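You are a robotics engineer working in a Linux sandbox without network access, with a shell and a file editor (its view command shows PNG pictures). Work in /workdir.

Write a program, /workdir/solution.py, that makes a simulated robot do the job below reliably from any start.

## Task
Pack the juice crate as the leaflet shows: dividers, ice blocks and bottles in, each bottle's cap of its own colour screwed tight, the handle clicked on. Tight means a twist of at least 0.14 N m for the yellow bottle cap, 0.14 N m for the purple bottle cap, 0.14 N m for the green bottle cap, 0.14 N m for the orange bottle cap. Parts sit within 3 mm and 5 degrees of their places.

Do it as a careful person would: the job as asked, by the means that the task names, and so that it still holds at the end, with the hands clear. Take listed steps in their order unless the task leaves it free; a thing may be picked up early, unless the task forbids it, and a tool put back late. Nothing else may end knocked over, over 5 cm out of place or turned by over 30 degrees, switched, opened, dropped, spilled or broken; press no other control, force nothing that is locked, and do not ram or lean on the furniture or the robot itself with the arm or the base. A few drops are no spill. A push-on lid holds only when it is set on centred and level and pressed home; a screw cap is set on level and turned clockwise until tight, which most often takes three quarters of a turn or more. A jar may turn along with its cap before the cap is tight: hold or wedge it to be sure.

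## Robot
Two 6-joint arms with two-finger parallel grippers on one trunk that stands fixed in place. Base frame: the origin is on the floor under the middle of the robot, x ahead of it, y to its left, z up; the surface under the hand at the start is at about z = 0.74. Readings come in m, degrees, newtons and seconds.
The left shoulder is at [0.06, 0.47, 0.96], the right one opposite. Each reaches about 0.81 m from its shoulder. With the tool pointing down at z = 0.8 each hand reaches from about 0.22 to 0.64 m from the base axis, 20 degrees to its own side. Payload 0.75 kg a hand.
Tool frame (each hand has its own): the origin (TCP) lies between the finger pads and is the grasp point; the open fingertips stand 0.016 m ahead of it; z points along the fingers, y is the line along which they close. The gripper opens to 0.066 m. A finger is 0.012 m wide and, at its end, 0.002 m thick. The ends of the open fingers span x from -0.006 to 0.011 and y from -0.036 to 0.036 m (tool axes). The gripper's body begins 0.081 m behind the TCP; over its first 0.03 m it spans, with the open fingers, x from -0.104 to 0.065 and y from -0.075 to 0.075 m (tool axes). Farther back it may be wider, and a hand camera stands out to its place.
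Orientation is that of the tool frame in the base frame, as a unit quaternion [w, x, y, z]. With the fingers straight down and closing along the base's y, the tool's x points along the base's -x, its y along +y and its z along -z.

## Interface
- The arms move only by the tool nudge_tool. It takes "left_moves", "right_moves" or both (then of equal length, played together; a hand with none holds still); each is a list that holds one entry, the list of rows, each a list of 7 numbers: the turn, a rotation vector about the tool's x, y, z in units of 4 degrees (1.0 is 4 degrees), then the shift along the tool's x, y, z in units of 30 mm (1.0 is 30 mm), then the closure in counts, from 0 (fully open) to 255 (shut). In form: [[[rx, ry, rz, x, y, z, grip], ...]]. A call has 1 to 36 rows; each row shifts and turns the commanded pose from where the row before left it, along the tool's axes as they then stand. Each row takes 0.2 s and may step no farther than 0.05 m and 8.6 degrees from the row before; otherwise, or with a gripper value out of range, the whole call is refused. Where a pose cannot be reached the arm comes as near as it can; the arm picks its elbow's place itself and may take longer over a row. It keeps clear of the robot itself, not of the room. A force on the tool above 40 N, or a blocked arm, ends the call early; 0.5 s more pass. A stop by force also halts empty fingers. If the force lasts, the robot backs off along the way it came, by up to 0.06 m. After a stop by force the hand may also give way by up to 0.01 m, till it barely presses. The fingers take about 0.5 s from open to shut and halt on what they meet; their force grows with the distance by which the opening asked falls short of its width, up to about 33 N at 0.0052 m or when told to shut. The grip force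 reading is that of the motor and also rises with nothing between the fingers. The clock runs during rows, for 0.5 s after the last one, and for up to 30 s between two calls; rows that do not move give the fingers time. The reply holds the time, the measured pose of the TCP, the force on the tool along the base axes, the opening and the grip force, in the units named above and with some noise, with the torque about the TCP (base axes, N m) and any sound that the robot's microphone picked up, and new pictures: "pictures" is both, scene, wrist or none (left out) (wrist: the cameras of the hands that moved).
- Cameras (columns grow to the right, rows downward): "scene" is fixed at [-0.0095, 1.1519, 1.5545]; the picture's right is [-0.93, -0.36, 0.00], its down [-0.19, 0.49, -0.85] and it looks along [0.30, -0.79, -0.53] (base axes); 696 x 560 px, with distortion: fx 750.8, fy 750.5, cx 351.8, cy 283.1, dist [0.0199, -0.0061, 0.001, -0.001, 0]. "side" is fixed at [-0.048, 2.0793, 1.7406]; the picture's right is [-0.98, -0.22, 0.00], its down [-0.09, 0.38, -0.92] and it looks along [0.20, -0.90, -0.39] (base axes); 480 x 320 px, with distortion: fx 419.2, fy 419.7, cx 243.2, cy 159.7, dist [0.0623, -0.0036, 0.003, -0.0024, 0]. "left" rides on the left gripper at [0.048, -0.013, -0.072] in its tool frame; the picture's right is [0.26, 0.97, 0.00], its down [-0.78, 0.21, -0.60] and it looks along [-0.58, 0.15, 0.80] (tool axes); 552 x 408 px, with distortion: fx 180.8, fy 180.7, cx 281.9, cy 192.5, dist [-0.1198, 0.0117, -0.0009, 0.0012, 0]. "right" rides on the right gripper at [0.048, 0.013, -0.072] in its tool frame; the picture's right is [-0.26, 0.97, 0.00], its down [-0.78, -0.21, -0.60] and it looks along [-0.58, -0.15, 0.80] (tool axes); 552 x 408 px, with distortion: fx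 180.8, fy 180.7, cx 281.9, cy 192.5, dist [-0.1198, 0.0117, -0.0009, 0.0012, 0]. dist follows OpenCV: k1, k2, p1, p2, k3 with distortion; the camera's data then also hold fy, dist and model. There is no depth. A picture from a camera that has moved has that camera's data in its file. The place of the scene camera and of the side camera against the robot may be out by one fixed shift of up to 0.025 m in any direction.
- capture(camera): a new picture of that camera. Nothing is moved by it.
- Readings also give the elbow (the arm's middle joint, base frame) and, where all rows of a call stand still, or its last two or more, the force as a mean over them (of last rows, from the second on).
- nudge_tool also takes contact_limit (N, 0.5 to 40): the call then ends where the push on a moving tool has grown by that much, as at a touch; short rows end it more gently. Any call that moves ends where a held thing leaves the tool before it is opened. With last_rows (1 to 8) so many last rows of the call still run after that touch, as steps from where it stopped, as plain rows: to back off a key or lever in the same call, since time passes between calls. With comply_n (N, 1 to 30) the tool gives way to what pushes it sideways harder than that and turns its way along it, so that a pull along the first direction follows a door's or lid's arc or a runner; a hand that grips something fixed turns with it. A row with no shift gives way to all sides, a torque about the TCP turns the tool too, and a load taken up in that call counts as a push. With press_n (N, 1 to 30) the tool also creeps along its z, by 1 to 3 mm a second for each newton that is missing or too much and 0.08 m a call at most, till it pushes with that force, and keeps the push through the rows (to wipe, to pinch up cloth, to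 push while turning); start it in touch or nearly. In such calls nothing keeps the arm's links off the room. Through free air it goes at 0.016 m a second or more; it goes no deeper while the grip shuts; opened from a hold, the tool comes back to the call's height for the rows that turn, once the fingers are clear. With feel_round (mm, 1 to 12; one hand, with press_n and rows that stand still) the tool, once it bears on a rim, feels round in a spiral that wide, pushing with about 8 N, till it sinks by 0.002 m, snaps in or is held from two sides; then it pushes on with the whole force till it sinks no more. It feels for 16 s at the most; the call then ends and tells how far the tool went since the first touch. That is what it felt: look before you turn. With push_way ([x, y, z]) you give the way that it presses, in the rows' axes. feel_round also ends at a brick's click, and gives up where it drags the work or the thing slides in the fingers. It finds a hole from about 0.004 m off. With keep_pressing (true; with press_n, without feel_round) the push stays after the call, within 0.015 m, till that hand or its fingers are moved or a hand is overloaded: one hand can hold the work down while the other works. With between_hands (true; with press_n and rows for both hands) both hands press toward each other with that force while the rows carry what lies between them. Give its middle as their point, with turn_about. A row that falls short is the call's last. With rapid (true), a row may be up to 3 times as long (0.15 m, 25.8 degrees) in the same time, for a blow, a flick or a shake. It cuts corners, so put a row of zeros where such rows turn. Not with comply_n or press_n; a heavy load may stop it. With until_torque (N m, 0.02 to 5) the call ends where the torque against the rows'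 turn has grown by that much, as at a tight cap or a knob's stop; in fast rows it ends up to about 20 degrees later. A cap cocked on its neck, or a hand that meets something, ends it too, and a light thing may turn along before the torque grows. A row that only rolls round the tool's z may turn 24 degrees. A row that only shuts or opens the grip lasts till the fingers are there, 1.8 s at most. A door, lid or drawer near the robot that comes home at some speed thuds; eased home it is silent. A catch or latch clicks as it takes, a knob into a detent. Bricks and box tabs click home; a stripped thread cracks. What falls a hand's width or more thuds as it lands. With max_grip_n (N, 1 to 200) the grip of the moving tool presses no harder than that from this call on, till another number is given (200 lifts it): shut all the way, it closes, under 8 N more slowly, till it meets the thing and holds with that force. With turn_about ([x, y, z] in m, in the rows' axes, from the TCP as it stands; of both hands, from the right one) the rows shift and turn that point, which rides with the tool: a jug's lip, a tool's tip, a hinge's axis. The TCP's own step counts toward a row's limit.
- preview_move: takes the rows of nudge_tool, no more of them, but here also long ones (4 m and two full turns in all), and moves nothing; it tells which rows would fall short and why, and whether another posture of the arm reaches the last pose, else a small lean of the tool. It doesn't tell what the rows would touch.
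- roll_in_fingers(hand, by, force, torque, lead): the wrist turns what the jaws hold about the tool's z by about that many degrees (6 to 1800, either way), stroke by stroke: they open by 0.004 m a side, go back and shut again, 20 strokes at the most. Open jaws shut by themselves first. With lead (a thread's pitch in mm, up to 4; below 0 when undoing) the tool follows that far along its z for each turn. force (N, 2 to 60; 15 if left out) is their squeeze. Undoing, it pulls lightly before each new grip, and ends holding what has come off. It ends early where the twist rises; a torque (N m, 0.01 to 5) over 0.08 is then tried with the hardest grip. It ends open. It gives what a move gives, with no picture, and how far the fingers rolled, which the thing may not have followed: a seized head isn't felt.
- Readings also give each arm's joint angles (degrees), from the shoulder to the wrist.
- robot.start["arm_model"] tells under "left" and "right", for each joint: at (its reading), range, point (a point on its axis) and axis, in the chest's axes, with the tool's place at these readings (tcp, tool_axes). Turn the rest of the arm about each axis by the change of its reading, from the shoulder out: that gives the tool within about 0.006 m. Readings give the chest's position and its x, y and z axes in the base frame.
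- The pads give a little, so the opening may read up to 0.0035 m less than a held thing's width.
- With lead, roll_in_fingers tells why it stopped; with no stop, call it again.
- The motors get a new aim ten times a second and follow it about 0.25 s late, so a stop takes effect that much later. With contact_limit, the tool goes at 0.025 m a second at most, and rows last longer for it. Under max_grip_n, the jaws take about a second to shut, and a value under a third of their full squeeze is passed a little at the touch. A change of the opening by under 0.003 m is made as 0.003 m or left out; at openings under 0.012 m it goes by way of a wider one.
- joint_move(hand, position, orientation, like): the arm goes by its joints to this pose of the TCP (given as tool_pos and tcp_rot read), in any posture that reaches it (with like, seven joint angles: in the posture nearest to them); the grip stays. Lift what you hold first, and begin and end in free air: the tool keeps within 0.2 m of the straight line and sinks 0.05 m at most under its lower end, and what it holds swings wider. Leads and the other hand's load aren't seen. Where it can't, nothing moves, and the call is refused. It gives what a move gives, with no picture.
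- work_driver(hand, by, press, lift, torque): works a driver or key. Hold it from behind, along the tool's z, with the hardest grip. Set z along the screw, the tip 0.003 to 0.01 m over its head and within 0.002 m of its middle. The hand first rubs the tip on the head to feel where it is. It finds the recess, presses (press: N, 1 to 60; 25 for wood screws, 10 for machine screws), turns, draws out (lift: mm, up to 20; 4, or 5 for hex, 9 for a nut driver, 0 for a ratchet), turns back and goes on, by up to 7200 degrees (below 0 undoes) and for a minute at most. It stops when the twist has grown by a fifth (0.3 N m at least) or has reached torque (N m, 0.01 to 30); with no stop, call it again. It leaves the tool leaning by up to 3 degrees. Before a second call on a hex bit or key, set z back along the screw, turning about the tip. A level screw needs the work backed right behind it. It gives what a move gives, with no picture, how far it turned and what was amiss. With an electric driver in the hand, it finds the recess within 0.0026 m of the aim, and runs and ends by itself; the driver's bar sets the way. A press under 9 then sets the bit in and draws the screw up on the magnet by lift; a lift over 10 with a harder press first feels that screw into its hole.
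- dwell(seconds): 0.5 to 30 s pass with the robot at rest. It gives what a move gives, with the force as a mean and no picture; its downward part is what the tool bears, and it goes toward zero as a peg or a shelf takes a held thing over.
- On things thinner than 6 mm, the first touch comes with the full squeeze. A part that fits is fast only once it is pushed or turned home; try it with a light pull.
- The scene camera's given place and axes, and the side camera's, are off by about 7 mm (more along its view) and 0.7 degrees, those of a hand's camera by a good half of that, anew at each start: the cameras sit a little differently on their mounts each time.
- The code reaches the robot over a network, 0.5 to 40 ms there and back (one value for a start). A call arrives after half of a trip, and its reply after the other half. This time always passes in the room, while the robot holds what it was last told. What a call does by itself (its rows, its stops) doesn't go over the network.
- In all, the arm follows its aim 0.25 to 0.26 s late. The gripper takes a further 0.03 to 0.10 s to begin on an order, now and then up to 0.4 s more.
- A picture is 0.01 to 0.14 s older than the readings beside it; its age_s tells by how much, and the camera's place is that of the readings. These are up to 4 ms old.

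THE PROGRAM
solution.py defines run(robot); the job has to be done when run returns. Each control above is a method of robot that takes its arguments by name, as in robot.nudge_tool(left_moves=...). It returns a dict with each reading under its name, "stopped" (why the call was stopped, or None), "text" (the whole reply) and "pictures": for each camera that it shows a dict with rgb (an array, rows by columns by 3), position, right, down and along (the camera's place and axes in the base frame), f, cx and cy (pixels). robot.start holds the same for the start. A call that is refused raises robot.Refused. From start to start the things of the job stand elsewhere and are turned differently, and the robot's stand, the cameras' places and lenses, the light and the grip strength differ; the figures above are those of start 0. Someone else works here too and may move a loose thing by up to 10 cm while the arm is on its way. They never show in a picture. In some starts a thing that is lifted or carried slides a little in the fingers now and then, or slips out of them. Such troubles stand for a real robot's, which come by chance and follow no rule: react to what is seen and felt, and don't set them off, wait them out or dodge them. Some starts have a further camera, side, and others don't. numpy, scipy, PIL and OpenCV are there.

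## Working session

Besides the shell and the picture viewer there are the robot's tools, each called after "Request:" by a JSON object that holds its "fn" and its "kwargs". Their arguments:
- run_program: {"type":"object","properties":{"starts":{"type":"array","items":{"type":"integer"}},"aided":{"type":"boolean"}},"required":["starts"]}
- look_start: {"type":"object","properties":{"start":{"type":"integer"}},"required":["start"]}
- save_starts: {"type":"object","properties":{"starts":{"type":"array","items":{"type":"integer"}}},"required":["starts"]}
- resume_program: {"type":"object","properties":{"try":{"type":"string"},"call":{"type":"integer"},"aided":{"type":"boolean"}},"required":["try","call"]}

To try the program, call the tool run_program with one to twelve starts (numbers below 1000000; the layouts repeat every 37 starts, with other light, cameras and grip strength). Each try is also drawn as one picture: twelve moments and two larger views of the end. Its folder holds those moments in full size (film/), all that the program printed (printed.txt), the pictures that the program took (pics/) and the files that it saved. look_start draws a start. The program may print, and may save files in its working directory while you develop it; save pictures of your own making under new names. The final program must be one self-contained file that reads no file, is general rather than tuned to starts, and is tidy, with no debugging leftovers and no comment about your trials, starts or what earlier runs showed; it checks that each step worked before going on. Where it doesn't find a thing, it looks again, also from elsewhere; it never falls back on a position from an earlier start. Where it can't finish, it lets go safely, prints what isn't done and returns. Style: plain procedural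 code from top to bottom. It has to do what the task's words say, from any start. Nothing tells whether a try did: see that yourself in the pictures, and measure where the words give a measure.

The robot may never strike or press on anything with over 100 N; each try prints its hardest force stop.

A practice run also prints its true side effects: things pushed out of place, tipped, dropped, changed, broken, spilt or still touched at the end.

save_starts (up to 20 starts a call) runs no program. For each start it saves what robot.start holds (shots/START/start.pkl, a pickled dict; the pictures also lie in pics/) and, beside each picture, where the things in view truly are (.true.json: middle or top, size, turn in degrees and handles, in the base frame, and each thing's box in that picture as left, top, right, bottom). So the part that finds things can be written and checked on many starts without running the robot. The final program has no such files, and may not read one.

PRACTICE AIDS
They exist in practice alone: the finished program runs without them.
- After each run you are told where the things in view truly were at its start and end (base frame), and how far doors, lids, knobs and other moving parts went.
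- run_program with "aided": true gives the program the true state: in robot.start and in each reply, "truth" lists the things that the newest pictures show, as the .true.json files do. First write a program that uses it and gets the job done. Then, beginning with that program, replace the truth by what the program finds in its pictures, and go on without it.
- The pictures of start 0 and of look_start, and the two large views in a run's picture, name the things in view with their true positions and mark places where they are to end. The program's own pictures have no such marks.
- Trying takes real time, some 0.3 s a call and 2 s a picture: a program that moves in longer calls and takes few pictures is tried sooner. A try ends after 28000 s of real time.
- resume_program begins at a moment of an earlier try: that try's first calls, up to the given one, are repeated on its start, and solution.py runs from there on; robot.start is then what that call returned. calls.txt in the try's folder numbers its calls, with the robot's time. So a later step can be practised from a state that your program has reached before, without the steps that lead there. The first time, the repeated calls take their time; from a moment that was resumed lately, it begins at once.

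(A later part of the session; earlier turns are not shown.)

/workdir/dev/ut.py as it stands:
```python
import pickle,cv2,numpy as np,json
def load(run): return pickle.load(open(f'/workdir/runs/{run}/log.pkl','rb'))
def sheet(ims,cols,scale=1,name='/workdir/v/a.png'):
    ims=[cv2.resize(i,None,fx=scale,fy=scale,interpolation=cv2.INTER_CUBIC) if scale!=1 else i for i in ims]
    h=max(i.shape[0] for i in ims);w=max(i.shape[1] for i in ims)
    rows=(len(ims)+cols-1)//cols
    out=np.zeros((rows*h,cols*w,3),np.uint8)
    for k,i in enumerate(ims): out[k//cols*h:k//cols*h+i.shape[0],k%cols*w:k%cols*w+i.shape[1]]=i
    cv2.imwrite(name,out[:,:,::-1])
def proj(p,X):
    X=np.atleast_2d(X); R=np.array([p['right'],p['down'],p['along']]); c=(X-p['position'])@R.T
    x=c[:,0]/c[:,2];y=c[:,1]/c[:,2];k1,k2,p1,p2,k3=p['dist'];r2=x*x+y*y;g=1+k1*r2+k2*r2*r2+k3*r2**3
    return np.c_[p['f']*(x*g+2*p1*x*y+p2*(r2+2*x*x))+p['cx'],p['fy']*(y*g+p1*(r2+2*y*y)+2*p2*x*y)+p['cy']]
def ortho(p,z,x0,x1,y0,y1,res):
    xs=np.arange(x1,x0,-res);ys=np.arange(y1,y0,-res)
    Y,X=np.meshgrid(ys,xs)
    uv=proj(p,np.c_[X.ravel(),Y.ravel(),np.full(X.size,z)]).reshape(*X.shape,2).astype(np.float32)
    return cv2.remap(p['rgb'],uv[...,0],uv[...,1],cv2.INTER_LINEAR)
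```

```bash
cd /workdir/dev; cat src/60_moves.py
```

```text
# ---------------------------------------------------------------- looking while at work

SLIDING = spread((0, 2, 0), (1.5, 0, 1.5))
IN_HAND = SLIDING + spread((0.6, 0, 0.8), (0, 0.3, 0))


def observe(hand, reply=None, subject=None):
    """Take in a picture, and look in it for whatever is no longer where it was. The subject is measured afresh."""
    reply = reply or nudge(hand, rest(1), True)
    subject = subject and lineage(subject)[-1]
    if subject:
        loosen(subject, LOOSE)
    view = view_of(hand, reply)
    covariance, errors = WORLD['covariance'].copy(), [other['errors'].copy() for other in HANDS.values()]
    places = [thing['local'] for thing in THINGS.values()]
    measure(view)
    gone = [thing for thing in loose_parts() if not is_lost(thing)
            and (missed(thing) or thing is subject and thing['expected'] > 12 and not seen(thing))]
    if gone:
        note('gone', [(thing['name'], '%.2f %.2f %.0f' % (thing['support'], thing['filled'], thing['expected'])) for thing in gone])
        WORLD['covariance'] = covariance
        for other, earlier in zip(HANDS.values(), errors):
            other['errors'] = earlier
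        for thing, place in zip(THINGS.values(), places):
            thing.update(local=place, lost=thing['lost'] or any(thing is other for other in gone))
        refresh()
        view = view_of(hand, reply)
        measure(view)
    for thing in loose_parts():
        place = detect(thing, [view], 1, thing['pose']) if is_lost(thing) else None
        if place is not None:
            note('found', thing['name'], place[:2, 3] * 1e3, 'was', thing['pose'] is not None and thing['pose'][:2, 3] * 1e3)
            put(thing, place, None, NEW_PLACE)
            measure(view)
            widen_depth(thing)
    if hand['held'] and not other_hand(hand)['watching']:
        recheck_hold(hand, view)
    return view


def in_hand(hand, covariance, where):
    """How a thing at a pose may shift and turn, for a covariance about the pads."""
    return respread(covariance, inverse(hand['pose'] @ pose(PAD)) @ where)


def recheck_hold(hand, view):
    """See whether what a hand holds has slid in the fingers."""
    thing = hand['held']
    starts = [raised(thing['pose'], -drop) for drop in ((0.002,) if thing['support'] > 0.7 else (0.002, 0.008, 0.015))]
    best = second_opinion(thing, view, starts, in_hand(hand, SLIDING * 9, thing['pose']))
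    distance, angle = apart(best['pose'], thing['pose'])
    if best['sharpness'] > max(thing['sharpness'] + 0.07, 0.5) and (distance > 0.0015 or angle > 2):
        note('SLID', thing['name'], thing['sharpness'], best['sharpness'], twist_of(inverse(thing['pose']) @ best['pose']) * ([57.3] * 3 + [1e3] * 3))
        thing['local'] = inverse(hand['pose']) @ best['pose']
        loosen(thing, in_hand(hand, SLIDING, thing['pose']))
        refresh()
        measure(view)


def other_hand(hand):
    return next(other for other in HANDS.values() if other is not hand)


def post_watch(hand, target):
    """Bring the other hand's camera to where it sees from the side what a hand will hold at a pose."""
    watcher, thing = other_hand(hand), hand['held']
    body = apply(target, outline(thing))
    middle = (body.mean(0) + body[np.linalg.norm(body - watcher['shoulder'], axis=1).argmin()]) / 2
    middle[2] = max(target[2, 3] - 0.02, TABLE + 0.05)
    tools = np.array([pose(middle, pointing(heading, tilt)) @ pose((-0.045, 0, -distance))
                      for heading in ALL_ROUND for tilt in (45, 55, 65) for distance in (0.12, 0.15, 0.18)])
    points = carried(tools, hand_points(OPENING))
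    busy = np.vstack([body, apply(hand['pose'], hand_points(OPENING)), apply(tool_for(thing, target), HAND_BODY)])
    gaps = np.min([*(gap_to(other, points) for other in obstacles()), leaflet_gap(points) + 0.04,
                   np.max(points[..., ::2] - STAND_CORNER, -1).min(1),
                   [np.linalg.norm(some[:, None] - busy, axis=2).min() - 0.03 for some in points]], 0)
    costs = (effort(watcher, tools) + np.where(gaps < 0.025, np.inf, 0) + 10 * np.linalg.norm(tools[:, :3, 3] - middle, axis=1)
             + 6 * (1 - np.abs(tools[:, :3, 2] @ hand['pose'][:3, 1]))
             + 20 * np.maximum(hand['side'] * (carried(tools, HAND_BODY)[..., 1].mean(1) - middle[1]) + 0.08, 0))
    for i in np.flatnonzero(np.isfinite(costs)):
        eye = apply(tools[i], watcher['mount'][:3, 3])
        costs[i] += 12 * np.mean(cast(eye, body[::3], obstacles())[0] < 1)
    note('watch', costs.min(), tools[costs.argmin()][:3, 3] * 1e3, tools[costs.argmin()][:3, 2])
    if np.isfinite(costs.min()):
        watcher['opening'] = OPENING
        travel(watcher, tools[costs.argmin()])
        watcher['watching'] = True


def observe_held(hand, reply=None):
    """Look at what a hand holds. If the other hand is watching, it tells how the thing has slid between the pads."""
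    observe(hand, reply)
    if other_hand(hand)['watching']:
        loosen(hand['held'], in_hand(hand, SLIDING * 2, hand['held']['pose']))
        observe(other_hand(hand))


def look_for(thing):
    """Look for a thing that is lost, first from near where it was."""
    places = [(hand, lookout(hand, *place)) for hand in HANDS.values() if not hand['held'] for place in LOOKOUTS]
    if thing['pose'] is not None:
        places.sort(key=lambda place: np.linalg.norm(apply(place[1], (-0.05, 0, 0.25)) - thing['pose'][:3, 3]))
    views = []
    for hand, tool in places:
        if not is_lost(thing):
            return
        clear_the_way(hand)
        views.append(observe(hand, travel(hand, tool, True)))
    place = detect(thing, views) if is_lost(thing) else None
    if place is not None:
        put(thing, place, None, NEW_PLACE)
        widen_depth(thing)


def search(thing):
    look_for(lineage(thing)[-1])
    if is_lost(thing):
        raise Trouble('the %s is nowhere to be seen' % thing['name'])


# ---------------------------------------------------------------- taking and leaving things

def move(hand, tools, picture=False, **options):
    """Follow poses, and notice if what the hand holds slips out."""
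    reply = follow(hand, tools, picture, 1, **options)
    check_hold(hand)
    return reply


def check_hold(hand):
    thing = hand['held']
    if thing and hand['width'] < hand['held_width'] - max(0.003, hand['held_width'] / 5):
        put(thing, upright(thing['pose']), None, NEW_PLACE)
        thing['lost'] = True
        hand.update(held=None, load=0)
        note('SLIPPED', thing['name'], hand['pose'][:3, 3] * 1e3)
        raise Trouble('the %s has slipped out' % thing['name'])


def travel(hand, goal, picture=False):
    hand['watching'] = False
    reply = move(hand, route(hand, goal), picture)
    if reply['stopped']:
        note(reply['stopped'])
        raise Trouble('the %s arm was stopped on its way' % hand['name'])
    return reply


def rise(hand, height, picture=False):
    return move(hand, within_reach(hand, line(hand['pose'], raised(hand['pose'], height), 0.012)), picture)


def clear_the_way(hand):
    """Take the other hand to its own side."""
    other = other_hand(hand)
    home = lookout(other, *LOOKOUTS[-1])
    if apart(other['pose'], home)[0] > 0.05:
        travel(other, home)


def reach_for(hand, thing, hold):
    """Bring the open fingers round a thing, once two pictures agree on where it is."""
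    clear_the_way(hand)
    hand['opening'] = min(hold['width'] + 0.018, OPENING)
    planned, root = thing['pose'], lineage(thing)[-1]
    view = observe(hand, travel(hand, raised(planned @ hold['tool'], HOVER), True), thing)
    if thing['period'] == 90 and not is_lost(thing):
        recheck_yaw(thing, view)
    for _ in range(3):
        before = thing['pose']
        distance, angle = apart(planned, before)
        note('reach', thing['name'], hand['name'], 'support', thing['support'], thing['expected'], 'off', distance * 1e3, angle)
        if is_lost(thing) or distance > 0.02 or angle > 12 and thing['kind'] != 'cap':
            raise Trouble('the %s is not where it was' % thing['name'])
        height = top_of(thing) + 0.01 - (before @ hold['tool'])[2, 3] + 0.016
        above = raised(before @ hold['tool'], min(height, HOVER))
        observe(hand, move(hand, line(hand['pose'], above, 0.01), True), thing)
        if seen(thing) and apart(before, thing['pose'])[0] < 0.003:
            break
    else:
        root['lost'] = True
        raise Trouble('the %s cannot be made out' % thing['name'])
    goal = thing['pose'] @ hold['tool']
    settle(hand, pose((*goal[:2, 3], hand['pose'][2, 3]), goal[:3, :3]), 0.003, 2)
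    for height in (0.01, 0.0015):
        reply = move(hand, line(hand['pose'], raised(goal, height), 0.008), contact_limit=20)
        if reply['stopped']:
            raise Trouble('the fingers have met something beside the %s' % thing['name'])
    note('down', twist_of(inverse(goal) @ hand['pose'])[3:] * 1e3)
    settle(hand, goal, 0.0015, 3)


def grip(hand, thing, hold):
    """Shut the fingers on a thing, and give the thing's pose as the pads have squared it."""
    set_grip(hand, 0)
    note('grip', hand['width'] * 1e3, twist_of(inverse(thing['pose'] @ hold['tool']) @ hand['pose'])[3:] * 1e3)
    if not -0.0045 < hand['width'] - hold['width'] < 0.003 or hand['width'] < 0.0015:
        set_grip(hand, min(hold['width'] + 0.018, OPENING))
        raise Trouble('the fingers have missed the %s' % thing['name'])
    hand['held_width'] = hand['width']
    off = twist_of(inverse(thing['pose'] @ hold['tool']) @ hand['pose']) * (0, 1, 0, 1, 0, 1)
    return hand['pose'] @ inverse(hold['tool'] @ twisted(off))


def take(hand, thing, hold):
    """Pick a thing up and see how it sits in the fingers."""
    reach_for(hand, thing, hold)
    where = grip(hand, thing, hold)
    covariance = in_hand(hand, IN_HAND, where) + spread((0, 0, 3 * (thing['kind'] == 'bottle')), 0)
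    put(thing, where, hand, covariance, in_hand(hand, SLIDING / 4, where) + covariance / 50)
    hand.update(held=thing, load=thing['mass'])
    observe(hand, rise(hand, 0.03, True))
    note('lifted', thing['support'], thing['expected'], twist_of(hold['tool'] @ thing['local']) * ([57.3] * 3 + [1e3] * 3))


def tool_for(thing, where):
    """The tool pose that has a held thing at a pose."""
    return where @ inverse(thing['local'])


def let_go(hand, where, parent, covariance, wander=RESTING):
    """Open the fingers, leave the held thing at a pose, draw back and look."""
    thing = hand['held']
    hand.update(held=None, load=0)
    set_grip(hand, min(hand['held_width'] + 0.009, OPENING))
    put(thing, where, parent, covariance, wander)
    return observe(hand, rise(hand, HOVER, True))


def put_down(hand, target):
    thing = hand['held']
    observe(hand, travel(hand, raised(tool_for(thing, target), 0.025), True))
    move(hand, line(hand['pose'], raised(tool_for(thing, target), -0.002), 0.005), contact_limit=12)
    note('put down', thing['name'], (thing['pose'][:3, 3] - target[:3, 3]) * 1e3, tilt_of(thing['pose']))
    let_go(hand, upright(thing['pose']), None, LOOSE)


def set_aside(thing, avoid=(), depth=0):
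    """Bring a thing to a free spot that is within easy reach."""
    for _ in range(4):
        search(thing)
        plan = best_plan(thing, *free_spots(thing, avoid))
        if plan is None or depth > 2:
            break
        note('aside', thing['name'], plan['hand']['name'], plan['cost'], plan['target'][:2, 3], [b['name'] for b in plan['blockers']])
        if not plan['blockers']:
            take(plan['hand'], thing, plan['hold'])
            return put_down(plan['hand'], plan['target'])
        set_aside(plan['blockers'][0], [*avoid, zone(thing['pose']), zone(plan['target'])], depth + 1)
    raise Trouble('there is no way to set the %s aside' % thing['name'])


def slide(thing, part, targets, costs):
    """Draw a thing over the table, by a part of it, to the best of the targets."""
    for _ in range(8):
        plan = best_slide(thing, part, targets, costs)
        if plan is None:
            break
        hand, target = plan['hand'], plan['target']
        note('slide', thing['name'], hand['name'], plan['cost'], target[:2, 3], yaw_of(thing['pose']), yaw_of(target), [b['name'] for b in plan['blockers']])
        blockers = plan['blockers'] + caps_beside(thing, target)
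        if blockers:
            targets, costs = [target], [0]
            path = slide_path(thing['pose'], target)[::-2]
            tool = inverse(thing['pose']) @ part['pose'] @ plan['hold']['tool']
            set_aside(blockers[0], [dict(thing, pose=step) for step in path] + [zone(step @ tool) for step in path])
            continue
        reach_for(hand, part, plan['hold'])
        if thing['home'] is None:
            thing['home'] = thing['pose']
        tool = inverse(grip(hand, part, plan['hold']) @ inverse(part['pose']) @ thing['pose']) @ hand['pose']
        move(hand, list(raised(slide_path(thing['pose'], target)[1:] @ tool, 0.001)))
        put(thing, upright(hand['pose'] @ inverse(tool)), None, LOOSE * 4)
        set_grip(hand, plan['hold']['width'] + 0.012)
        observe(hand, rise(hand, HOVER, True))
        note('slid', (thing['pose'][:2, 3] - target[:2, 3]) * 1e3, wrap(yaw_of(thing['pose']) - yaw_of(target)), thing['support'])
        return
    raise Trouble('there is no way to move the %s' % thing['name'])
```

```bash
cd /workdir/dev; sed -n '72,100p' ../runs/016_start5/notes.txt | cut -c1-170; cat tl.py vw.py; python tl.py 016_start5 left ice 123 142 | cut -c1-260
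```

```text
124 279s line up 2.01 [0.3 0.5 0.3 -1.8 -0.7 83.8] 0.973 0.959
128 283s line up 1.49 [0.1 -0.1 -0.2 1.4 0.0 65.6] 0.96 0.894
129 288s lowered [-0.1 0.1 -0.3 0.5 -0.8 1.2] [-0.10 -0.70 0.40] True 0.95
132 292s PACKED first ice block [-0.0 0.1 -0.8 -1.2 2.7 0.6] 0.941 51.4
132 292s TROUBLE the first ice block is not in its place
133 293s plan first ice block ('left', np.float64(0.0), 0, [])
134 295s reach first ice block left support 0.873 53.1 off 0.241 0.0379
137 300s down [0.14 -0.07 -0.59]
138 301s grip 46.6 [0.25 -0.08 -0.40]
139 302s lifted 0.916 43.9 [-0.12 0.04 0.09 -0.13 -0.11 0.11]
140 304s SLIPPED first ice block [309.3 13.5 937.2]
140 304s TROUBLE the first ice block has slipped out
178 429s TROUBLE the first ice block is nowhere to be seen
216 556s TROUBLE the first ice block is nowhere to be seen
254 683s TROUBLE the first ice block is nowhere to be seen
292 810s TROUBLE the first ice block is nowhere to be seen
from lib import *
# usage: tl.py run hand thingword from to : readings and truth per call
L=pickle.load(open(glob.glob(f'/workdir/runs/{sys.argv[1]}/log.pkl')[0],'rb'));h=sys.argv[2]
for i in range(int(sys.argv[4]),int(sys.argv[5])+1):
    n,kw,r,s=L[i];T=[(np.round(np.array(x['centre'])*1e3).astype(int).tolist(),int(x['yaw']),x['tilt']) for x in r.get('truth',[]) if sys.argv[3] in x['name'] and 'leaflet' not in x['name']]
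    print(i,'%.1f'%r['t'],len(kw.get(h+'_moves',[[]])[0]),np.round(np.array(r[h+'_tool_pos'])*1e3).astype(int),'w%.1f'%(r[h+'_width']*1e3),'F',r[h+'_force'],(r['stopped'] or '')[:70],r.get('heard',''),T if r.get('pictures') else '')
from lib import *
# usage: vw.py run scale cols call[:x0,y0,x1,y1] ...
L=load(sys.argv[1]);ims=[]
for a in sys.argv[4:]:
    raw=a.endswith('r');a=a.rstrip('r');i,*c=a.split(':');ims.append(draw(view_at(L,int(i),match=not raw),float(sys.argv[2]),c and list(map(int,c[0].split(',')))))
sheet(ims,int(sys.argv[3]))
123 273.9 4 [430 401 858] w46.6 F [0.7, 0.3, -3.6]   [([333, 9, 780], 89, 0), ([428, 399, 821], -155, 0), ([334, 329, 792], 116, 0), ([408, -434, 800], 130, 0), ([359, -303, 800], 65, 0), ([503, -349, 800], 6, 0), ([550, -180, 800], 102, 0)]
124 279.1 22 [310  14 919] w46.6 F [0.2, -1.5, -0.4]   [([333, 9, 780], 89, 0), ([304, 8, 882], 179, 1), ([334, 329, 792], 116, 0), ([408, -434, 800], 130, 0), ([359, -303, 800], 65, 0), ([503, -349, 800], 6, 0), ([550, -180, 800], 102, 0)]
125 280.6 3 [310  16 894] w46.6 F [0.4, -0.8, 0.1]   
126 281.5 2 [310  19 894] w46.6 F [-1.4, 2.1, -2.8]   
127 282.4 2 [312  16 901] w46.6 F [-1.5, 2.3, -3.7]   
128 283.2 1 [312  15 901] w46.6 F [-1.7, 1.8, -3.4]   [([333, 9, 780], 89, 0), ([307, 9, 864], 179, 0), ([334, 329, 792], 116, 0), ([408, -434, 800], 130, 0), ([359, -303, 800], 65, 0), ([503, -349, 800], 6, 0), ([550, -180, 800], 102, 0)]
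129 287.8 20 [312  16 838] w46.6 F [-0.1, -0.7, 0.4] stopped in row 19 (left hand): the force on the tool changed by as muc  [([333, 9, 780], 89, 0), ([306, 9, 800], 179, 0), ([334, 329, 792], 116, 0), ([408, -434, 800], 130, 0), ([359, -303, 800], 65, 0), ([5
130 289.1 2 [310  18 838] w46.6 F [-2.3, 3.0, -2.0]   
131 290.0 2 [310  18 838] w55.4 F [-0.1, 1.5, 0.7]   
132 291.5 5 [310  19 877] w55.4 F [0.0, -0.4, -1.6]   [([333, 9, 780], 89, 0), ([304, 12, 800], 178, 0), ([334, 329, 792], 116, 0), ([408, -434, 800], 130, 0), ([359, -303, 800], 65, 0), ([503, -349, 800], 6, 0), ([550, -180, 800], 102, 0)]
133 293.3 5 [310  17 923] w55.4 F [-0.1, 0.0, -1.7]   
134 295.2 5 [309  20 885] w65.5 F [-0.9, 1.4, 0.5]   [([333, 9, 780], 89, 0), ([304, 12, 800], 178, 0), ([334, 329, 792], 116, 0), ([408, -434, 800], 130, 0), ([359, -303, 800], 65, 0), ([503, -349, 800], 6, 0), ([550, -180, 800], 102, 0)]
135 296.6 2 [310  19 879] w65.5 F [0.5, -1.1, 1.6]   [([333, 9, 780], 89, 0), ([304, 12, 800], 178, 0), ([334, 329, 792], 116, 0), ([408, -434, 800], 130, 0), ([359, -303, 800], 65, 0), ([503, -349, 800], 6, 0), ([550, -180, 800], 102, 0)]
136 298.9 5 [310  19 848] w65.5 F [0.2, 0.0, 1.3]   
137 300.0 3 [309  19 839] w65.5 F [0.4, -1.6, 1.6]   
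138 301.1 2 [309  19 838] w46.6 F [-0.1, 1.1, 6.3]   
139 302.5 4 [308  20 861] w46.6 F [0.3, -0.8, -3.9]   [([333, 11, 780], 89, 0), ([302, 13, 823], 178, 1), ([334, 329, 792], 116, 0), ([408, -434, 800], 130, 0), ([359, -303, 800], 65, 0), ([503, -349, 800], 6, 0), ([550, -180, 800], 102, 0)]
140 304.0 7 [308  19 936] w0.0 F [1.0, -0.5, -0.7] stopped in row 4 (left hand): the held thing left the tool; the comman  [([333, 10, 780], 89, 0), ([302, 10, 800], 178, 0), ([334, 329, 792], 116, 0), ([408, -434, 800], 130, 0), ([359, -303, 800], 65, 0), ([5
141 305.2 2 [308  19 936] w10.0 F [0.6, -0.8, 0.5]   
142 309.2 17 [ 394  252 1020] w10.0 F [-0.2, -0.2, -1.9]   [([333, 10, 780], 89, 0), ([302, 10, 800], 178, 0), ([334, 329, 792], 116, 0), ([408, -434, 800], 130, 0), ([359, -303, 800], 65, 0), ([503, -349, 800], 6, 0), ([550, -180, 800], 102, 0)]
```

```bash
cd /workdir/dev; cat src/30_arms.py; cat lib.py
```

```text
# ---------------------------------------------------------------- the arms

LINKS = (((0, 0, 0), UP), ((0, 0, 0), ACROSS), ((0.06, 0, 0.3), ACROSS),
         ((0, 0, 0.3), UP), ((0, 0, 0), ACROSS), ((0, 0, 0), UP))
HAND_LENGTH = 0.1997
OPENING = 0.066
LOWEST, HIGHEST = np.array([[-150, -95, 30, -130, 8, -170], [150, 69.5, 165, 130, 120, 170]])
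SAG = np.array([0, -0.9, -0.5, 0, -0.3, 0])               # how far each joint's aim lies from where it rests
PLAY = np.array([0.15, 0.75, 0.42, 0.12, 0.18, 0.22])       # how far friction holds it back, either way
LINK_MASSES = ((0.8, 1, (0.02, 0, 0.2)), (0.7, 2, (0, 0, 0.15)), (0.9, 5, (-0.01, 0, 0.1)))

# An arm's errors: joint offsets, give under its own weight and under a load, the places of its shoulder and its
# tool, and a passing rest that holds only near the present posture.
PASSING = spread(0.15, 0.6)
ARM_SPREAD = block_diag(np.diag(np.square([1, 1.2, 1.2, 2.5, 2.5, 2.5, 0.1, 0.15, 0.4, 0.4, 0.15, 0.2, 0.6, 0.6])),
                        spread(0.4, 3), spread((0.3, 0.3, 1), 1), PASSING)


def joint_frames(hand, joints):
    """The frames of the six joints and of the tool."""
    frames = [pose(hand['shoulder'])]
    for (offset, axis), angle in zip(LINKS, joints):
        frames.append(frames[-1] @ pose(offset, turn(axis, angle)))
    return frames[1:] + [frames[-1] @ pose((0, 0, HAND_LENGTH))]


def arm_joints(hand, tools):
    """The joint angles for tool poses, elbow up. Out of reach, the elbow comes out straight."""
    x, y, z = np.moveaxis(tools[..., :3, 3] - HAND_LENGTH * tools[..., :3, 2] - hand['shoulder'], -1, 0)
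    upper, fore, kink = np.hypot(0.06, 0.3), 0.3, np.arctan2(0.06, 0.3)
    swing = np.arctan2(y, x)
    bend = np.arccos(np.clip((x * x + y * y + z * z - upper ** 2 - fore ** 2) / (2 * upper * fore), -1, 1))
    pitch = np.arctan2(np.hypot(x, y), z) - np.arctan2(fore * np.sin(bend), upper + fore * np.cos(bend)) + bend
    along = np.stack([np.cos(swing) * np.sin(pitch), np.sin(swing) * np.sin(pitch), np.cos(pitch)], -1)
    aside = np.stack([-np.sin(swing), np.cos(swing), 0 * swing], -1)
    wrist = np.stack([np.cross(aside, along), aside, along], -2) @ tools[..., :3, :3]
    return np.degrees(np.stack([swing, pitch - bend - kink, bend + kink,
                                np.arctan2(wrist[..., 1, 2], wrist[..., 0, 2]),
                                np.arccos(np.clip(wrist[..., 2, 2], -1, 1)),
                                np.arctan2(wrist[..., 2, 1], -wrist[..., 2, 0])], -1))


def effort(hand, tools):
    """How awkward tool poses are for an arm: infinite where it cannot take them."""
    joints = arm_joints(hand, tools)
    cost = (3 * ramp(joints[..., 2], 70, 30) ** 2 + 2 * ramp(joints[..., 4], 35, 10) ** 2
            + 2 * ramp(joints[..., 2], 135, 165) ** 2 + 2 * ramp(np.abs(joints[..., 5]), 110, 170) ** 2
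            + 2 * ramp(joints[..., 1], 62, 70) ** 2 + (joints[..., 3] / 100) ** 2)
    return np.where(np.all((joints > LOWEST) & (joints < HIGHEST), -1), cost, np.inf)


def weight_torques(frames, masses):
    """The torques that masses (kg, joint, place on its link) put on the four joints that bear them."""
    torques = np.zeros(6)
    for mass, link, place in masses:
        for joint in range(1, min(link, 4) + 1):
            arm = apply(frames[link], place) - frames[joint][:3, 3]
            axis = frames[joint][:3, :3] @ LINKS[joint][1]
            torques[joint] += 9.81 * mass * (arm[0] * axis[1] - arm[1] * axis[0])
    return torques[1:5]


def true_tools(hand, joints, error_sets):
    """Where the tool really is at these joint readings, for each set of errors."""
    frames = joint_frames(hand, joints)
    own = weight_torques(frames, LINK_MASSES)
    load = weight_torques(frames, [(hand['load'], 6, (0, 0, 0))])
    shoulder, tools = pose(hand['shoulder']), []
    for errors in error_sets:
        angles = joints + errors[:6]
        angles[1:5] += errors[6:10] * own + errors[10:14] * load
        tools.append(shoulder @ twisted(errors[14:20]) @ inverse(shoulder) @ joint_frames(hand, angles)[-1]
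                     @ twisted(errors[20:26] + errors[26:]))
    return tools


def true_tool(hand, joints):
    return true_tools(hand, joints, [hand['errors']])[0]


def error_slopes(hand):
    """How the true tool pose changes with each of the arm's errors."""
    tools = true_tools(hand, hand['joints'], hand['errors'] + 1e-5 * np.eye(len(hand['errors'])))
    changes = inverse(hand['pose']) @ np.array(tools)
    return np.c_[rotvec(changes[:, :3, :3]), changes[:, :3, 3]].T / 1e-5


def read_tool(hand, reply):
    w, x, y, z = reply[hand['name'] + '_tcp_rot']
    return pose(reply[hand['name'] + '_tool_pos'], Rotation.from_quat([x, y, z, w]).as_matrix())


def drift(hand, before):
    """Forget an arm's passing error by as much as it has moved."""
    stays = np.exp(-np.linalg.norm(hand['joints'] - before) / 40)
    passing = slice(hand['columns'].stop - 6, hand['columns'].stop)
    hand['errors'][-6:] *= stays
    WORLD['covariance'][passing] *= stays
    WORLD['covariance'][:, passing] *= stays
    WORLD['covariance'][passing, passing] += (1 - stays ** 2) * PASSING
    refresh()


def take_in(reply):
    """Note the readings of a reply."""
    WORLD['snapped'] |= 'snap' in reply.get('heard', '')
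    for hand in HANDS.values():
        before, hand['joints'] = hand['joints'], arm_joints(hand, read_tool(hand, reply))
        hand.update(width=reply[hand['name'] + '_width'], force=np.array(reply[hand['name'] + '_force']))
        drift(hand, before)
    return reply


def nudge(hand, steps, picture=False, **options):
    """Play steps, which are twists in the tool's frame, with the grip as it is asked for."""
    closure = float(np.clip(255 * (1 - hand['opening'] / OPENING), 0, 255))
    rows = []
    for step in steps:
        count = 1 + int(max(np.linalg.norm(step[3:]) / 0.048, np.degrees(np.linalg.norm(step[:3])) / 8.4))
        for part in range(count):
            shift = twisted(step * part / count)[:3, :3].T @ step[3:]
            rows.append([*(np.degrees(step[:3]) / 4 / count).tolist(), *(shift / 0.03 / count).tolist(), closure])
    while True:
        now, rows = rows[:36], rows[36:]
        shots = dict(pictures='wrist') if picture and not rows else {}
        reply = take_in(WORLD['robot'].nudge_tool(**{hand['name'] + '_moves': [now]}, **shots, **options))
        if reply['stopped'] or not rows:
            return reply


def rest(rows):
    return [np.zeros(6)] * rows


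def follow(hand, tools, picture=False, pause=0, touching=False, **options):
    """Take the tool through true poses. Each joint's aim leads it by its friction, so that it keeps to the way.
    While the tool is touching something, what it falls short by is a push, which the next call takes back."""
    goals = arm_joints(hand, np.array(tools))
    last = goals[-1].copy()
    for _ in range(3):
        last += wrap(goals[-1] - arm_joints(hand, true_tool(hand, last)))
    first = wrap(hand['joints'] - arm_joints(hand, hand['pose']))
    goals += first + np.linspace(0, 1, len(goals) + 1)[1:, None] * (last - goals[-1] - first)
    joints, lead, steps = hand['joints'], hand['lead'], []
    aim = joint_frames(hand, joints + SAG + lead)[-1]
    for goal in goals:
        lead = np.clip(lead + 4 * (goal - joints), -PLAY, PLAY)
        joints, before, aim = goal, aim, joint_frames(hand, goal + SAG + lead)[-1]
        steps.append(twist_of(inverse(before) @ aim))
    reply = nudge(hand, steps + rest(pause), picture, **options)
    lead = 0 * lead if reply['stopped'] else lead + joints - hand['joints']
    hand['lead'] = lead if touching else np.clip(lead, -PLAY, PLAY)
    return reply


def line(start, end, stride=0.03, spins=0):
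    """Poses along a straight line. They turn about the vertical the short way, or with whole spins more."""
    change = end[:3, :3] @ start[:3, :3].T
    yaw = np.degrees(np.arctan2(change[1, 0] - change[0, 1], change[0, 0] + change[1, 1]))
    lean = np.degrees(rotvec(turn(UP, -yaw) @ change))
    yaw += 360 * spins
    way = end[:3, 3] - start[:3, 3]
    count = 1 + int(max(np.linalg.norm(way) / stride, np.hypot(yaw, np.linalg.norm(lean)) / 7))
    return [pose(start[:3, 3] + share * way, turn(UP, share * yaw) @ turn(lean, share) @ start[:3, :3])
            for share in np.arange(1, count + 1) / count]


def settle(hand, goal, tolerance=0.001, tries=4):
    """Trim the tool onto a pose that it is close to."""
    for _ in range(tries):
        distance, angle = apart(hand['pose'], goal)
        if distance < tolerance and angle < tolerance * 500:
            break
        follow(hand, line(hand['pose'], goal, 0.01), pause=1)


def roll(hand, **options):
    reply = take_in(WORLD['robot'].roll_in_fingers(hand=hand['name'], force=20, **options))
    hand['lead'] = np.zeros(6)
    return reply


def set_grip(hand, opening, picture=False):
    hand['opening'] = opening
    return nudge(hand, rest(2), picture)

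import glob,pickle,json,time,sys
for f in sorted(glob.glob('/workdir/dev/src/[1-8]*.py')): exec(compile(open(f).read(),f,'exec'))
from ut import sheet
np.set_printoptions(precision=2,suppress=True,linewidth=200)
def load(run):
    L=pickle.load(open(glob.glob(f'/workdir/runs/{run}*/log.pkl')[0] if '/' not in run and not os.path.exists(f'/workdir/runs/{run}/log.pkl') else f'/workdir/runs/{run}/log.pkl','rb'))
    for _,_,r,_ in L:
        for p in (r.get('pictures') or {}).values(): p['rgb']=cv2.imdecode(p['rgb'],1)
    return L
import os
class Replay:
    replay=True;Refused=RuntimeError
    def __init__(s,L): s.L=L;s.start=L[0][2];s.i=0;s.log=[0];s.last=s.start
    def __getattr__(s,name):
        def call(**kw):
            s.i+=1
            if s.i>=len(s.L)-1: raise StopIteration
            s.log.append(0);s.last=s.L[s.i][2];return s.last
        return call
def note(*a): print(WORLD['robot'].i,*[('%.4g'%x if isinstance(x,(float,np.floating)) else x) for x in a])
COL={'lemon':'yellow','beetroot':'purple','apple':'green','carrot':'orange'}
def truth_errors(truth):
    out={}
    for t in known():
        k=t['kind'];c=[x for x in truth if 'leaflet' not in x['name'] and (dict(crate='crate',rack='rack',short='short',long='long',ice='ice',handle='handle').get(k,'#') in x['name'] or (k=='cap' and x['name']==t['name'].replace('cap','bottle cap')) or (k=='bottle' and x['name'].endswith('bottle') and COL[x['name'].split()[0]] in t['name']))]
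        if not c: continue
        x=min(c,key=lambda x:np.linalg.norm(t['pose'][:2,3]-x['centre'][:2]))
        out[t['name']]=np.r_[(t['pose'][:2,3]-x['centre'][:2])*1e3,wrap(yaw_of(t['pose'])-x['yaw'],t['period']) if k!='cap' else 0]
    return out
def draw(v,scale=2,crop=None):
    im=cv2.resize(np.clip(v['rgb'],0,255).astype(np.uint8),None,fx=scale,fy=scale,interpolation=cv2.INTER_CUBIC)
    for m in v.get('matches',[]):
        e,pts,_=edge_errors(v,m); px=project(v,pts)[0]
        for p,ee,w,c in zip(px,e,m['weight'],m['counts']):
            col=(255,0,0) if w==0 else ((0,255,255) if c==0 else (0,255,0)) if abs(ee)<0.8 else (255,0,255)
            cv2.circle(im,tuple(int(x) for x in np.round(((p+0.5)*scale-0.5)*4)),3,col,-1,cv2.LINE_AA,2)
    if crop: im=im[int(crop[1]*scale):int(crop[3]*scale),int(crop[0]*scale):int(crop[2]*scale)]
    return im
TRUTHS=pickle.load(open('/workdir/dev/truths.pkl','rb'))
_start=pickle.load(open('/workdir/shots/0/start.pkl','rb'))
def from_truth(k,edge=None):
    class R: start=_start;i=0;log=[0]
    set_up(R);ice=iter(('first ice block','second ice block'));T=TRUTHS[k]
    for x in T:
        n=x['name']
        name='crate' if n=='juice crate' else 'rack' if 'rack' in n else 'handle' if 'handle' in n else next(ice) if n=='ice block' else n.replace(' bottle','') if n.endswith('cap') else COL[n.split()[0]]+' bottle' if n.endswith('bottle') else None
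        if name: put(THINGS[name],standing(*x['centre'][:2],x['yaw']),None,LOOSE)
    if THINGS['rack']['pose'] is None:
        ld=[x for x in T if x['name']=='long divider'][0];sd=[x for x in T if x['name']=='short divider'][0]
        P=standing(*ld['centre'][:2],ld['yaw'])
        if apply(inverse(P),sd['centre'])[1]>0: P=P@standing(0,0,180,0)
        put(THINGS['rack'],P@pose((0,-0.042,0)),None,LOOSE)
    WORLD.update(edge=edge or min(0.3,min(t['pose'][0,3] for t in known())-0.06));[widen_depth(t) for t in known()]
    for h in HANDS.values(): h['joints']=arm_joints(h,lookout(h,*LOOKOUTS[-1]))
    refresh()
def plan_view(scale=400,extra=()):
    im=np.full((int(.65*scale),int(1.4*scale),3),255,np.uint8)
    P=lambda p:np.c_[(0.7-p[:,1])*scale,(0.8-p[:,0])*scale].astype(np.int32)
    C=dict(wood=(170,120,60),teal=(0,150,140),blue=(40,110,220),white=(200,200,200),steel=(90,90,90),green=(60,170,30),yellow=(220,200,0),purple=(140,30,130),orange=(255,120,0))
    cv2.polylines(im,[P(np.c_[WORLD['depth'],GRID[0,:,1]])],False,(200,0,0));cv2.polylines(im,[P(np.array([[WORLD['edge'],-1],[WORLD['edge'],1]]))],False,(0,0,0))
    for t in list(known())+list(extra):
        for i,s in enumerate(t['shape']['solids']):
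            cv2.polylines(im,[cv2.convexHull(P(apply(t['pose'],s['edges'][:,0])))],True,C[s['colour']])
    return im
def view_at(L,i,name=None,match=True):
    """the picture of call i, with the state after it was taken in"""
    set_up(Replay(L));st=L[i+1][3];r=L[i][2];name=name or list(r['pictures'])[0]
    for n,h in HANDS.items(): h.update(st['hands'][n]);h['width']=r[n+'_width']
    for n,t in THINGS.items(): s=st['things'][n];t.update(pose=s['pose'],local=s['pose'],parent=None,lost=False)
    v=view_of(HANDS[name],r);v['matches']=[]
    for t in known() if match else ():
        e=visible_edges(v,t,known())
        if e: v['matches'].append(find_edges(v,t,e,3))
    return v
```

```bash
cd /workdir/dev; cat src/50_plan.py
```

```text
# ---------------------------------------------------------------- keeping clear

STAND_CORNER = (0.19, 0.85)    # the x of the front and the z of the top of the robot's stand


def lattice(xs, ys, zs):
    return np.stack(np.meshgrid(xs, ys, zs), -1).reshape(-1, 3) * 1e-3


HAND_BODY = np.vstack([lattice((-34, 0, 34), np.linspace(-78, 78, 9), [-67]),
                       lattice((48, 68), (-30, 0, 30), (-63, -95)),
                       lattice((-55, -82, -110), (-34, 0, 34), (-85, -150)),
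                       lattice((-42, 42), (-42, 42), (-160, -240))])


def hand_points(opening):
    """Points all over a hand, in the tool's frame."""
    points = [HAND_BODY]
    for z in (16, 8, 0, -9, -18, -27, -36, -45, -55):
        back, front, inner, outer = [np.interp(z, (-55, -36, 16), ends)
                                     for ends in ((-27, -21, -1.5), (26, 18, 8), (7, 5, 0), (26, 25, 2))]
        ys = opening * 500 + np.linspace(inner, outer, 2 + (z < -10))
        points.append(lattice((back, (back + front) / 2, front), np.r_[-ys, ys], [z]))
    return np.vstack(points)


def outline(thing):
    """Some hundred points on a thing, in its own frame."""
    points = thing['shape']['points']
    return points[np.unique(np.round(points / 0.012), axis=0, return_index=True)[1]]


def carried(poses, points):
    """Points as they lie at each of many poses."""
    return points @ np.swapaxes(poses[..., :3, :3], -1, -2) + poses[..., None, :3, 3]


def gap_to(thing, points):
    """How far each set of points stays from a thing."""
    frame, blocks = upright(thing['pose'], thing['pose'][2, 3]), np.array(thing['blocks']) * 1e-3
    if tilt_of(thing['pose']) > 20:
        body = apply(inverse(frame) @ thing['pose'], thing['shape']['points'])
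        blocks = [(*(body.max(0) + body.min(0))[:2] / 2, *np.ptp(body, axis=0)[:2] / 2, 0, body[:, 2].max())]
    local, gap = apply(inverse(frame), points), np.inf
    for x, y, half_length, half_width, radius, top in blocks:
        along = np.abs(local[..., 0] - x) - half_length + radius
        across = np.abs(local[..., 1] - y) - half_width + radius
        aside = np.hypot(np.maximum(along, 0), np.maximum(across, 0)) + np.minimum(np.maximum(along, across), 0)
        gap = np.minimum(gap, np.maximum(aside - radius, local[..., 2] - top))
    return gap.min(-1)


def leaflet_gap(points):
    """How far each set of points stays from the space behind the parts, where the leaflet may lean."""
    depth = np.interp(points[..., 1], GRID[0, :, 1], WORLD['depth'])
    return (depth + 0.45 * (points[..., 2] - TABLE) - points[..., 0]).min(-1)


def obstacles(without=None):
    """The things that stand about, but for one and all that rides on it."""
    return [thing for thing in known() if 'joints' not in lineage(thing)[-1] and not rides_on(thing, without)]


def zone(where):
    """A patch of the table that a hand will need."""
    return dict(kind='zone', pose=standing(*where[:2, 3], 0), blocks=[(0, 0, 85, 85, 85, 100)])


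def can_set_aside(thing):
    return thing['parent'] is None and thing['kind'] not in ('crate', 'rack')


def caps_beside(thing, where):
    """Caps that would lie so close to the crate at a pose that they could not be taken once it is full."""
    return [cap for cap in obstacles(thing) if thing['kind'] == 'crate' and cap['kind'] == 'cap' and not is_lost(cap)
            and gap_to(dict(thing, pose=where), cap['pose'][None, :3, 3]) < 0.06]


def top_of(thing):
    return apply(thing['pose'], thing['shape']['points'])[:, 2].max()


def crowding(points, things, subject):
    """The cost of having sets of points among things, and for each set the things that would have to go first."""
    cost = 4 * ramp(leaflet_gap(points), 0.0, -0.02) + np.where(leaflet_gap(points) < -0.035, np.inf, 0)
    blockers = [[] for _ in points]
    for thing in things:
        gap = gap_to(thing, points) - 0.004 * (thing['kind'] == 'crate' and thing is not subject)
        if can_set_aside(thing) and thing is not subject:
            cost += 1.5 * ramp(gap, 0.02, 0.005) + 4 * (gap < 0.005)
            for i in np.flatnonzero(gap < 0.005):
                blockers[i].append(thing)
        else:
            cost += (thing is not subject) * ramp(gap, 0.008, 0.001) + np.where(gap < 0.001, np.inf, 0)
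    return cost, blockers


def within_reach(hand, tools):
    """Tool poses, drawn in toward the shoulder as far as the arm needs."""
    tools = np.array(tools)
    wrists = tools[:, :3, 3] - HAND_LENGTH * tools[:, :3, 2] - hand['shoulder']
    allowed = np.sqrt(np.maximum(0.596 ** 2 - wrists[:, 2] ** 2, 0.01))
    excess = np.maximum(np.linalg.norm(wrists[:, :2], axis=1) - allowed, 0)
    tools[:, :2, 3] -= unit(wrists[:, :2]) * excess[:, None]
    return tools


def route(hand, goal):
    """The lowest way to a tool pose that keeps the hand, and what it holds, well clear."""
    start, held = hand['pose'], hand['held']
    points = hand_points(max(hand['width'], hand['opening']))
    if held:
        points = np.vstack([points, apply(held['local'], outline(held))])
    now = np.clip(arm_joints(hand, start), LOWEST, HIGHEST)
    best, best_cost = None, np.inf
    for level in min(start[2, 3], goal[2, 3]) + np.arange(0, 0.25, 0.02):
        first, second = (raised(end, max(level - end[2, 3], 0)) for end in (start, goal))
        for spins in (0, -1, 1):
            tools = line(start, first, 0.02) + line(first, second, 0.03, spins) + line(second, goal, 0.02)
            tools = within_reach(hand, tools)
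            joints = np.vstack([now, arm_joints(hand, tools)])
            if np.any((joints < LOWEST - 6) | (joints > HIGHEST + 6)) or np.abs(np.diff(joints, axis=0)).max() > 50:
                continue
            swept = carried(tools, points)
            gaps = np.min([gap_to(thing, swept) for thing in obstacles()] + [swept[..., 2].min(1) - TABLE + 0.01], 0)
            cost = (0.05 * len(tools) + np.sum(ramp(gaps, 0.028, 0) ** 2) + 30 * np.sum(ramp(gaps, 0.006, -0.01))
                    + np.sum(ramp(leaflet_gap(swept), 0.01, -0.03)))
            if cost < best_cost:
                best, best_cost = tools, cost
    if best is None:
        raise Trouble('the %s arm finds no way' % hand['name'])
    return list(best)


# ---------------------------------------------------------------- choosing how to take a thing

PAD = np.array([0.003, 0, 0.0095])
HOVER = 0.045
ALL_ROUND, LENGTHWISE, CROSSWISE = range(0, 360, 15), (0, 180), (90, 270)

# For each kind: where the pads may take it (mm), the headings of the tool, the width there (mm), and a cost.
HOLDS = dict(
    crate=[((x, y, 54), LENGTHWISE, 10, abs(x) / 60) for x in (-62, -45, -12, 0, 12, 45, 62) for y in (-59.6, 59.6)]
    + [((x, y, 54), CROSSWISE, 10, 1.5) for x in (-88.2, 88.2) for y in (-34, 34)]
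    + [((x, 0, 57), LENGTHWISE, 27.6, 1.5) for x in (-108, 108)],
    short=[((x, 0, 49), LENGTHWISE, 5.1, abs(x) / 20) for x in (-26, -12, 12, 26)],
    long=[((x, 0, 49), LENGTHWISE, 5.1, abs(x) / 20) for x in (-10, 0, 10)],
    ice=[((0, 0, 80), LENGTHWISE + CROSSWISE, 47, 0)],
    bottle=[((0, 0, 114), ALL_ROUND, 32, 0)],
    cap=[((0, 0, 10.5), ALL_ROUND, 39.2, 0)],
    handle=[((x, 0, 117), LENGTHWISE, 21.6, abs(x) / 10) for x in (-15, 0, 15)])


def holds_of(thing):
    """The ways to take a thing: the tool's pose in the thing's frame, the width between the pads, and a cost."""
    return [dict(tool=pose(np.array(point) * 1e-3, pointing(heading, tilt)) @ pose(-PAD), width=width * 1e-3,
                 cost=cost + (tilt / 30) ** 2)
            for point, headings, width, cost in HOLDS[thing['kind']]
            for heading in headings for tilt in (0, 10, 20, 30, 38, 45, 51)]


def hand_cost(tools, holds, room, subject, things):
    """The cost of a hand at each of these holds, with its fingers open by room a side, and what is in its way."""
    points = np.array([apply(tool, hand_points(min(hold['width'] + 2 * room, OPENING)))
                       for tool, hold in zip(tools, holds)])
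    cost, blockers = crowding(points, things, subject)
    return cost + np.where(points[..., 2].min(1) < TABLE + 0.0015, np.inf, 0), blockers


def headroom(thing, target):
    """How far over its target a thing clears all that stands near."""
    body = apply(target, outline(thing)) * (1, 1, 0)
    tops = [top_of(other) for other in obstacles(thing) if gap_to(other, body) < 0.03]
    return max(max(tops, default=0) + 0.015 - target[2, 3], 0.03)


def best_plan(thing, targets, costs=None, start=None):
    """The best hand, hold and target for bringing a thing to one of the targets, or None."""
    holds = holds_of(thing)
    tools = np.array([hold['tool'] for hold in holds])
    subject = dict(thing, pose=thing['pose'] if start is None else start)
    others = obstacles(thing) if start is None else []
    picks = subject['pose'] @ tools
    taking, in_way = hand_cost(picks, holds, 0.008, subject, others + [subject])
    taking += [hold['cost'] for hold in holds]
    best = dict(cost=np.inf)
    for target, extra in zip(targets, np.zeros(len(targets)) if costs is None else costs):
        places, rise = target @ tools, headroom(thing, target)
        for hand in HANDS.values():
            cost = (taking + extra + effort(hand, picks) + effort(hand, places)
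                    + (effort(hand, raised(picks, HOVER)) + effort(hand, raised(places, rise))) / 4)
            chosen = np.flatnonzero(cost < best['cost'])
            if len(chosen):
                leaving, beside = hand_cost(places[chosen], [holds[i] for i in chosen], 0.004, None, obstacles(thing))
                i = np.argmin(cost[chosen] + leaving)
                if cost[chosen[i]] + leaving[i] < best['cost']:
                    best = dict(cost=cost[chosen[i]] + leaving[i], hand=hand, hold=holds[chosen[i]], target=target,
                                blockers=in_way[chosen[i]] + beside[i])
    return best if 'hand' in best else None


def best_target(hand, targets, costs=0):
    """The best of the targets for what a hand holds, as it holds it."""
    tools = np.array(targets).reshape(-1, 4, 4) @ inverse(hand['held']['local'])
    crowded, blockers = crowding(carried(tools, hand_points(hand['width'] + 0.008)), obstacles(), None)
    costs = costs + effort(hand, tools) + crowded + [np.inf if things else 0 for things in blockers]
    if not np.isfinite(costs).any():
        raise Trouble('there is no place for the %s' % hand['held']['name'])
    return targets[costs.argmin()]


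def free_spots(thing, avoid=()):
    """Poses on the table where a thing stands free and within easy reach, with their costs."""
    plan = GRID[::3, ::3].reshape(-1, 2)
    plan = plan[(plan[:, 0] > WORLD['edge'] + 0.03) & (plan[:, 0] < 0.58) & (np.abs(plan[:, 1]) < 0.56)]
    shoulders = np.array([hand['shoulder'][:2] for hand in HANDS.values()])
    distances = np.linalg.norm(plan[:, None] - shoulders, axis=2)
    body = np.unique(np.round(outline(thing) * (100, 100, 0)) / 100, axis=0)
    vacated = [dict(other, pose=other['home']) for other in known() if other['kind'] == 'rack' and other['home'] is not None]
    things = [*obstacles(thing), *vacated, *avoid]
    spots, costs = [], []
    for yaw in yaw_of(thing['pose']) + np.arange(0, thing['period'], 30):
        points = apply(standing(0, 0, yaw), body) + np.c_[plan, np.zeros(len(plan))][:, None]
        gap = np.min([gap_to(other, points) - 0.04 * (other['kind'] == 'crate') for other in things], 0)
        common = (3 * ramp(gap, 0.07, 0.02) + np.where(gap < 0.015, np.inf, 0)
                  + 3 * np.linalg.norm(plan - thing['pose'][:2, 3], axis=1)
                  + np.where(points[..., 0].min(1) < WORLD['edge'] + 0.02, np.inf, 0)
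                  + np.where(leaflet_gap(points) < 0.02, np.inf, 0))
        for distance in distances.T:
            cost = common + 3 * ramp(distance, 0.45, 0.6) + 3 * ramp(distance, 0.3, 0.2)
            for _ in range(3):
                i = cost.argmin()
                if np.isfinite(cost[i]):
                    spots.append(standing(*plan[i], yaw))
                    costs.append(cost[i])
                cost[np.linalg.norm(plan - plan[i], axis=1) < 0.07] = np.inf
    return spots, costs


def slide_path(start, end):
    """Poses of a thing that slides over the table. It is well under way before it turns."""
    yaw = wrap(yaw_of(end) - yaw_of(start))
    shares = np.linspace(0, 1, 3 + int(max(apart(start, end)[0] / 0.015, abs(yaw) / 4)))
    return np.array([standing(*(start + share * (end - start))[:2, 3], yaw_of(start) + yaw * ramp(share, 0.2, 1))
                     for share in shares])


def best_slide(thing, part, targets, costs):
    """The best hand, hold on a part of it, and target for sliding a thing over the table, or None."""
    holds = holds_of(part)
    tools = inverse(thing['pose']) @ part['pose'] @ np.array([hold['tool'] for hold in holds])
    own = [other for other in known() if rides_on(other, thing) and other is not part]
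    taking, in_way = hand_cost(thing['pose'] @ tools, holds, 0.008, part, obstacles(thing) + own + [part])
    taking += [hold['cost'] for hold in holds]
    body, best = outline(thing), dict(cost=np.inf)
    for i in np.argsort(costs):
        if costs[i] >= best['cost']:
            break
        path = slide_path(thing['pose'], targets[i])
        swept = carried(path[1:], body).reshape(1, -1, 3)
        sweeping, touched = crowding(swept, obstacles(thing), None)
        for hand in HANDS.values():
            cost = (costs[i] + sweeping + taking + effort(hand, path[:, None] @ tools).max(0)
                    + effort(hand, raised(path[[0, -1], None] @ tools, HOVER)).sum(0) / 4)
            for k in np.argsort(cost)[:6]:
                if cost[k] < best['cost']:
                    points = carried(path @ tools[k], hand_points(holds[k]['width'] + 0.008))
                    passing, beside = crowding(points.reshape(1, -1, 3), obstacles(thing), None)
                    if cost[k] + passing[0] < best['cost']:
                        best = dict(cost=cost[k] + passing[0], hand=hand, hold=holds[k], target=targets[i],
                                    blockers=in_way[k] + touched[0] + beside[0])
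    return best if 'hand' in best else None
```

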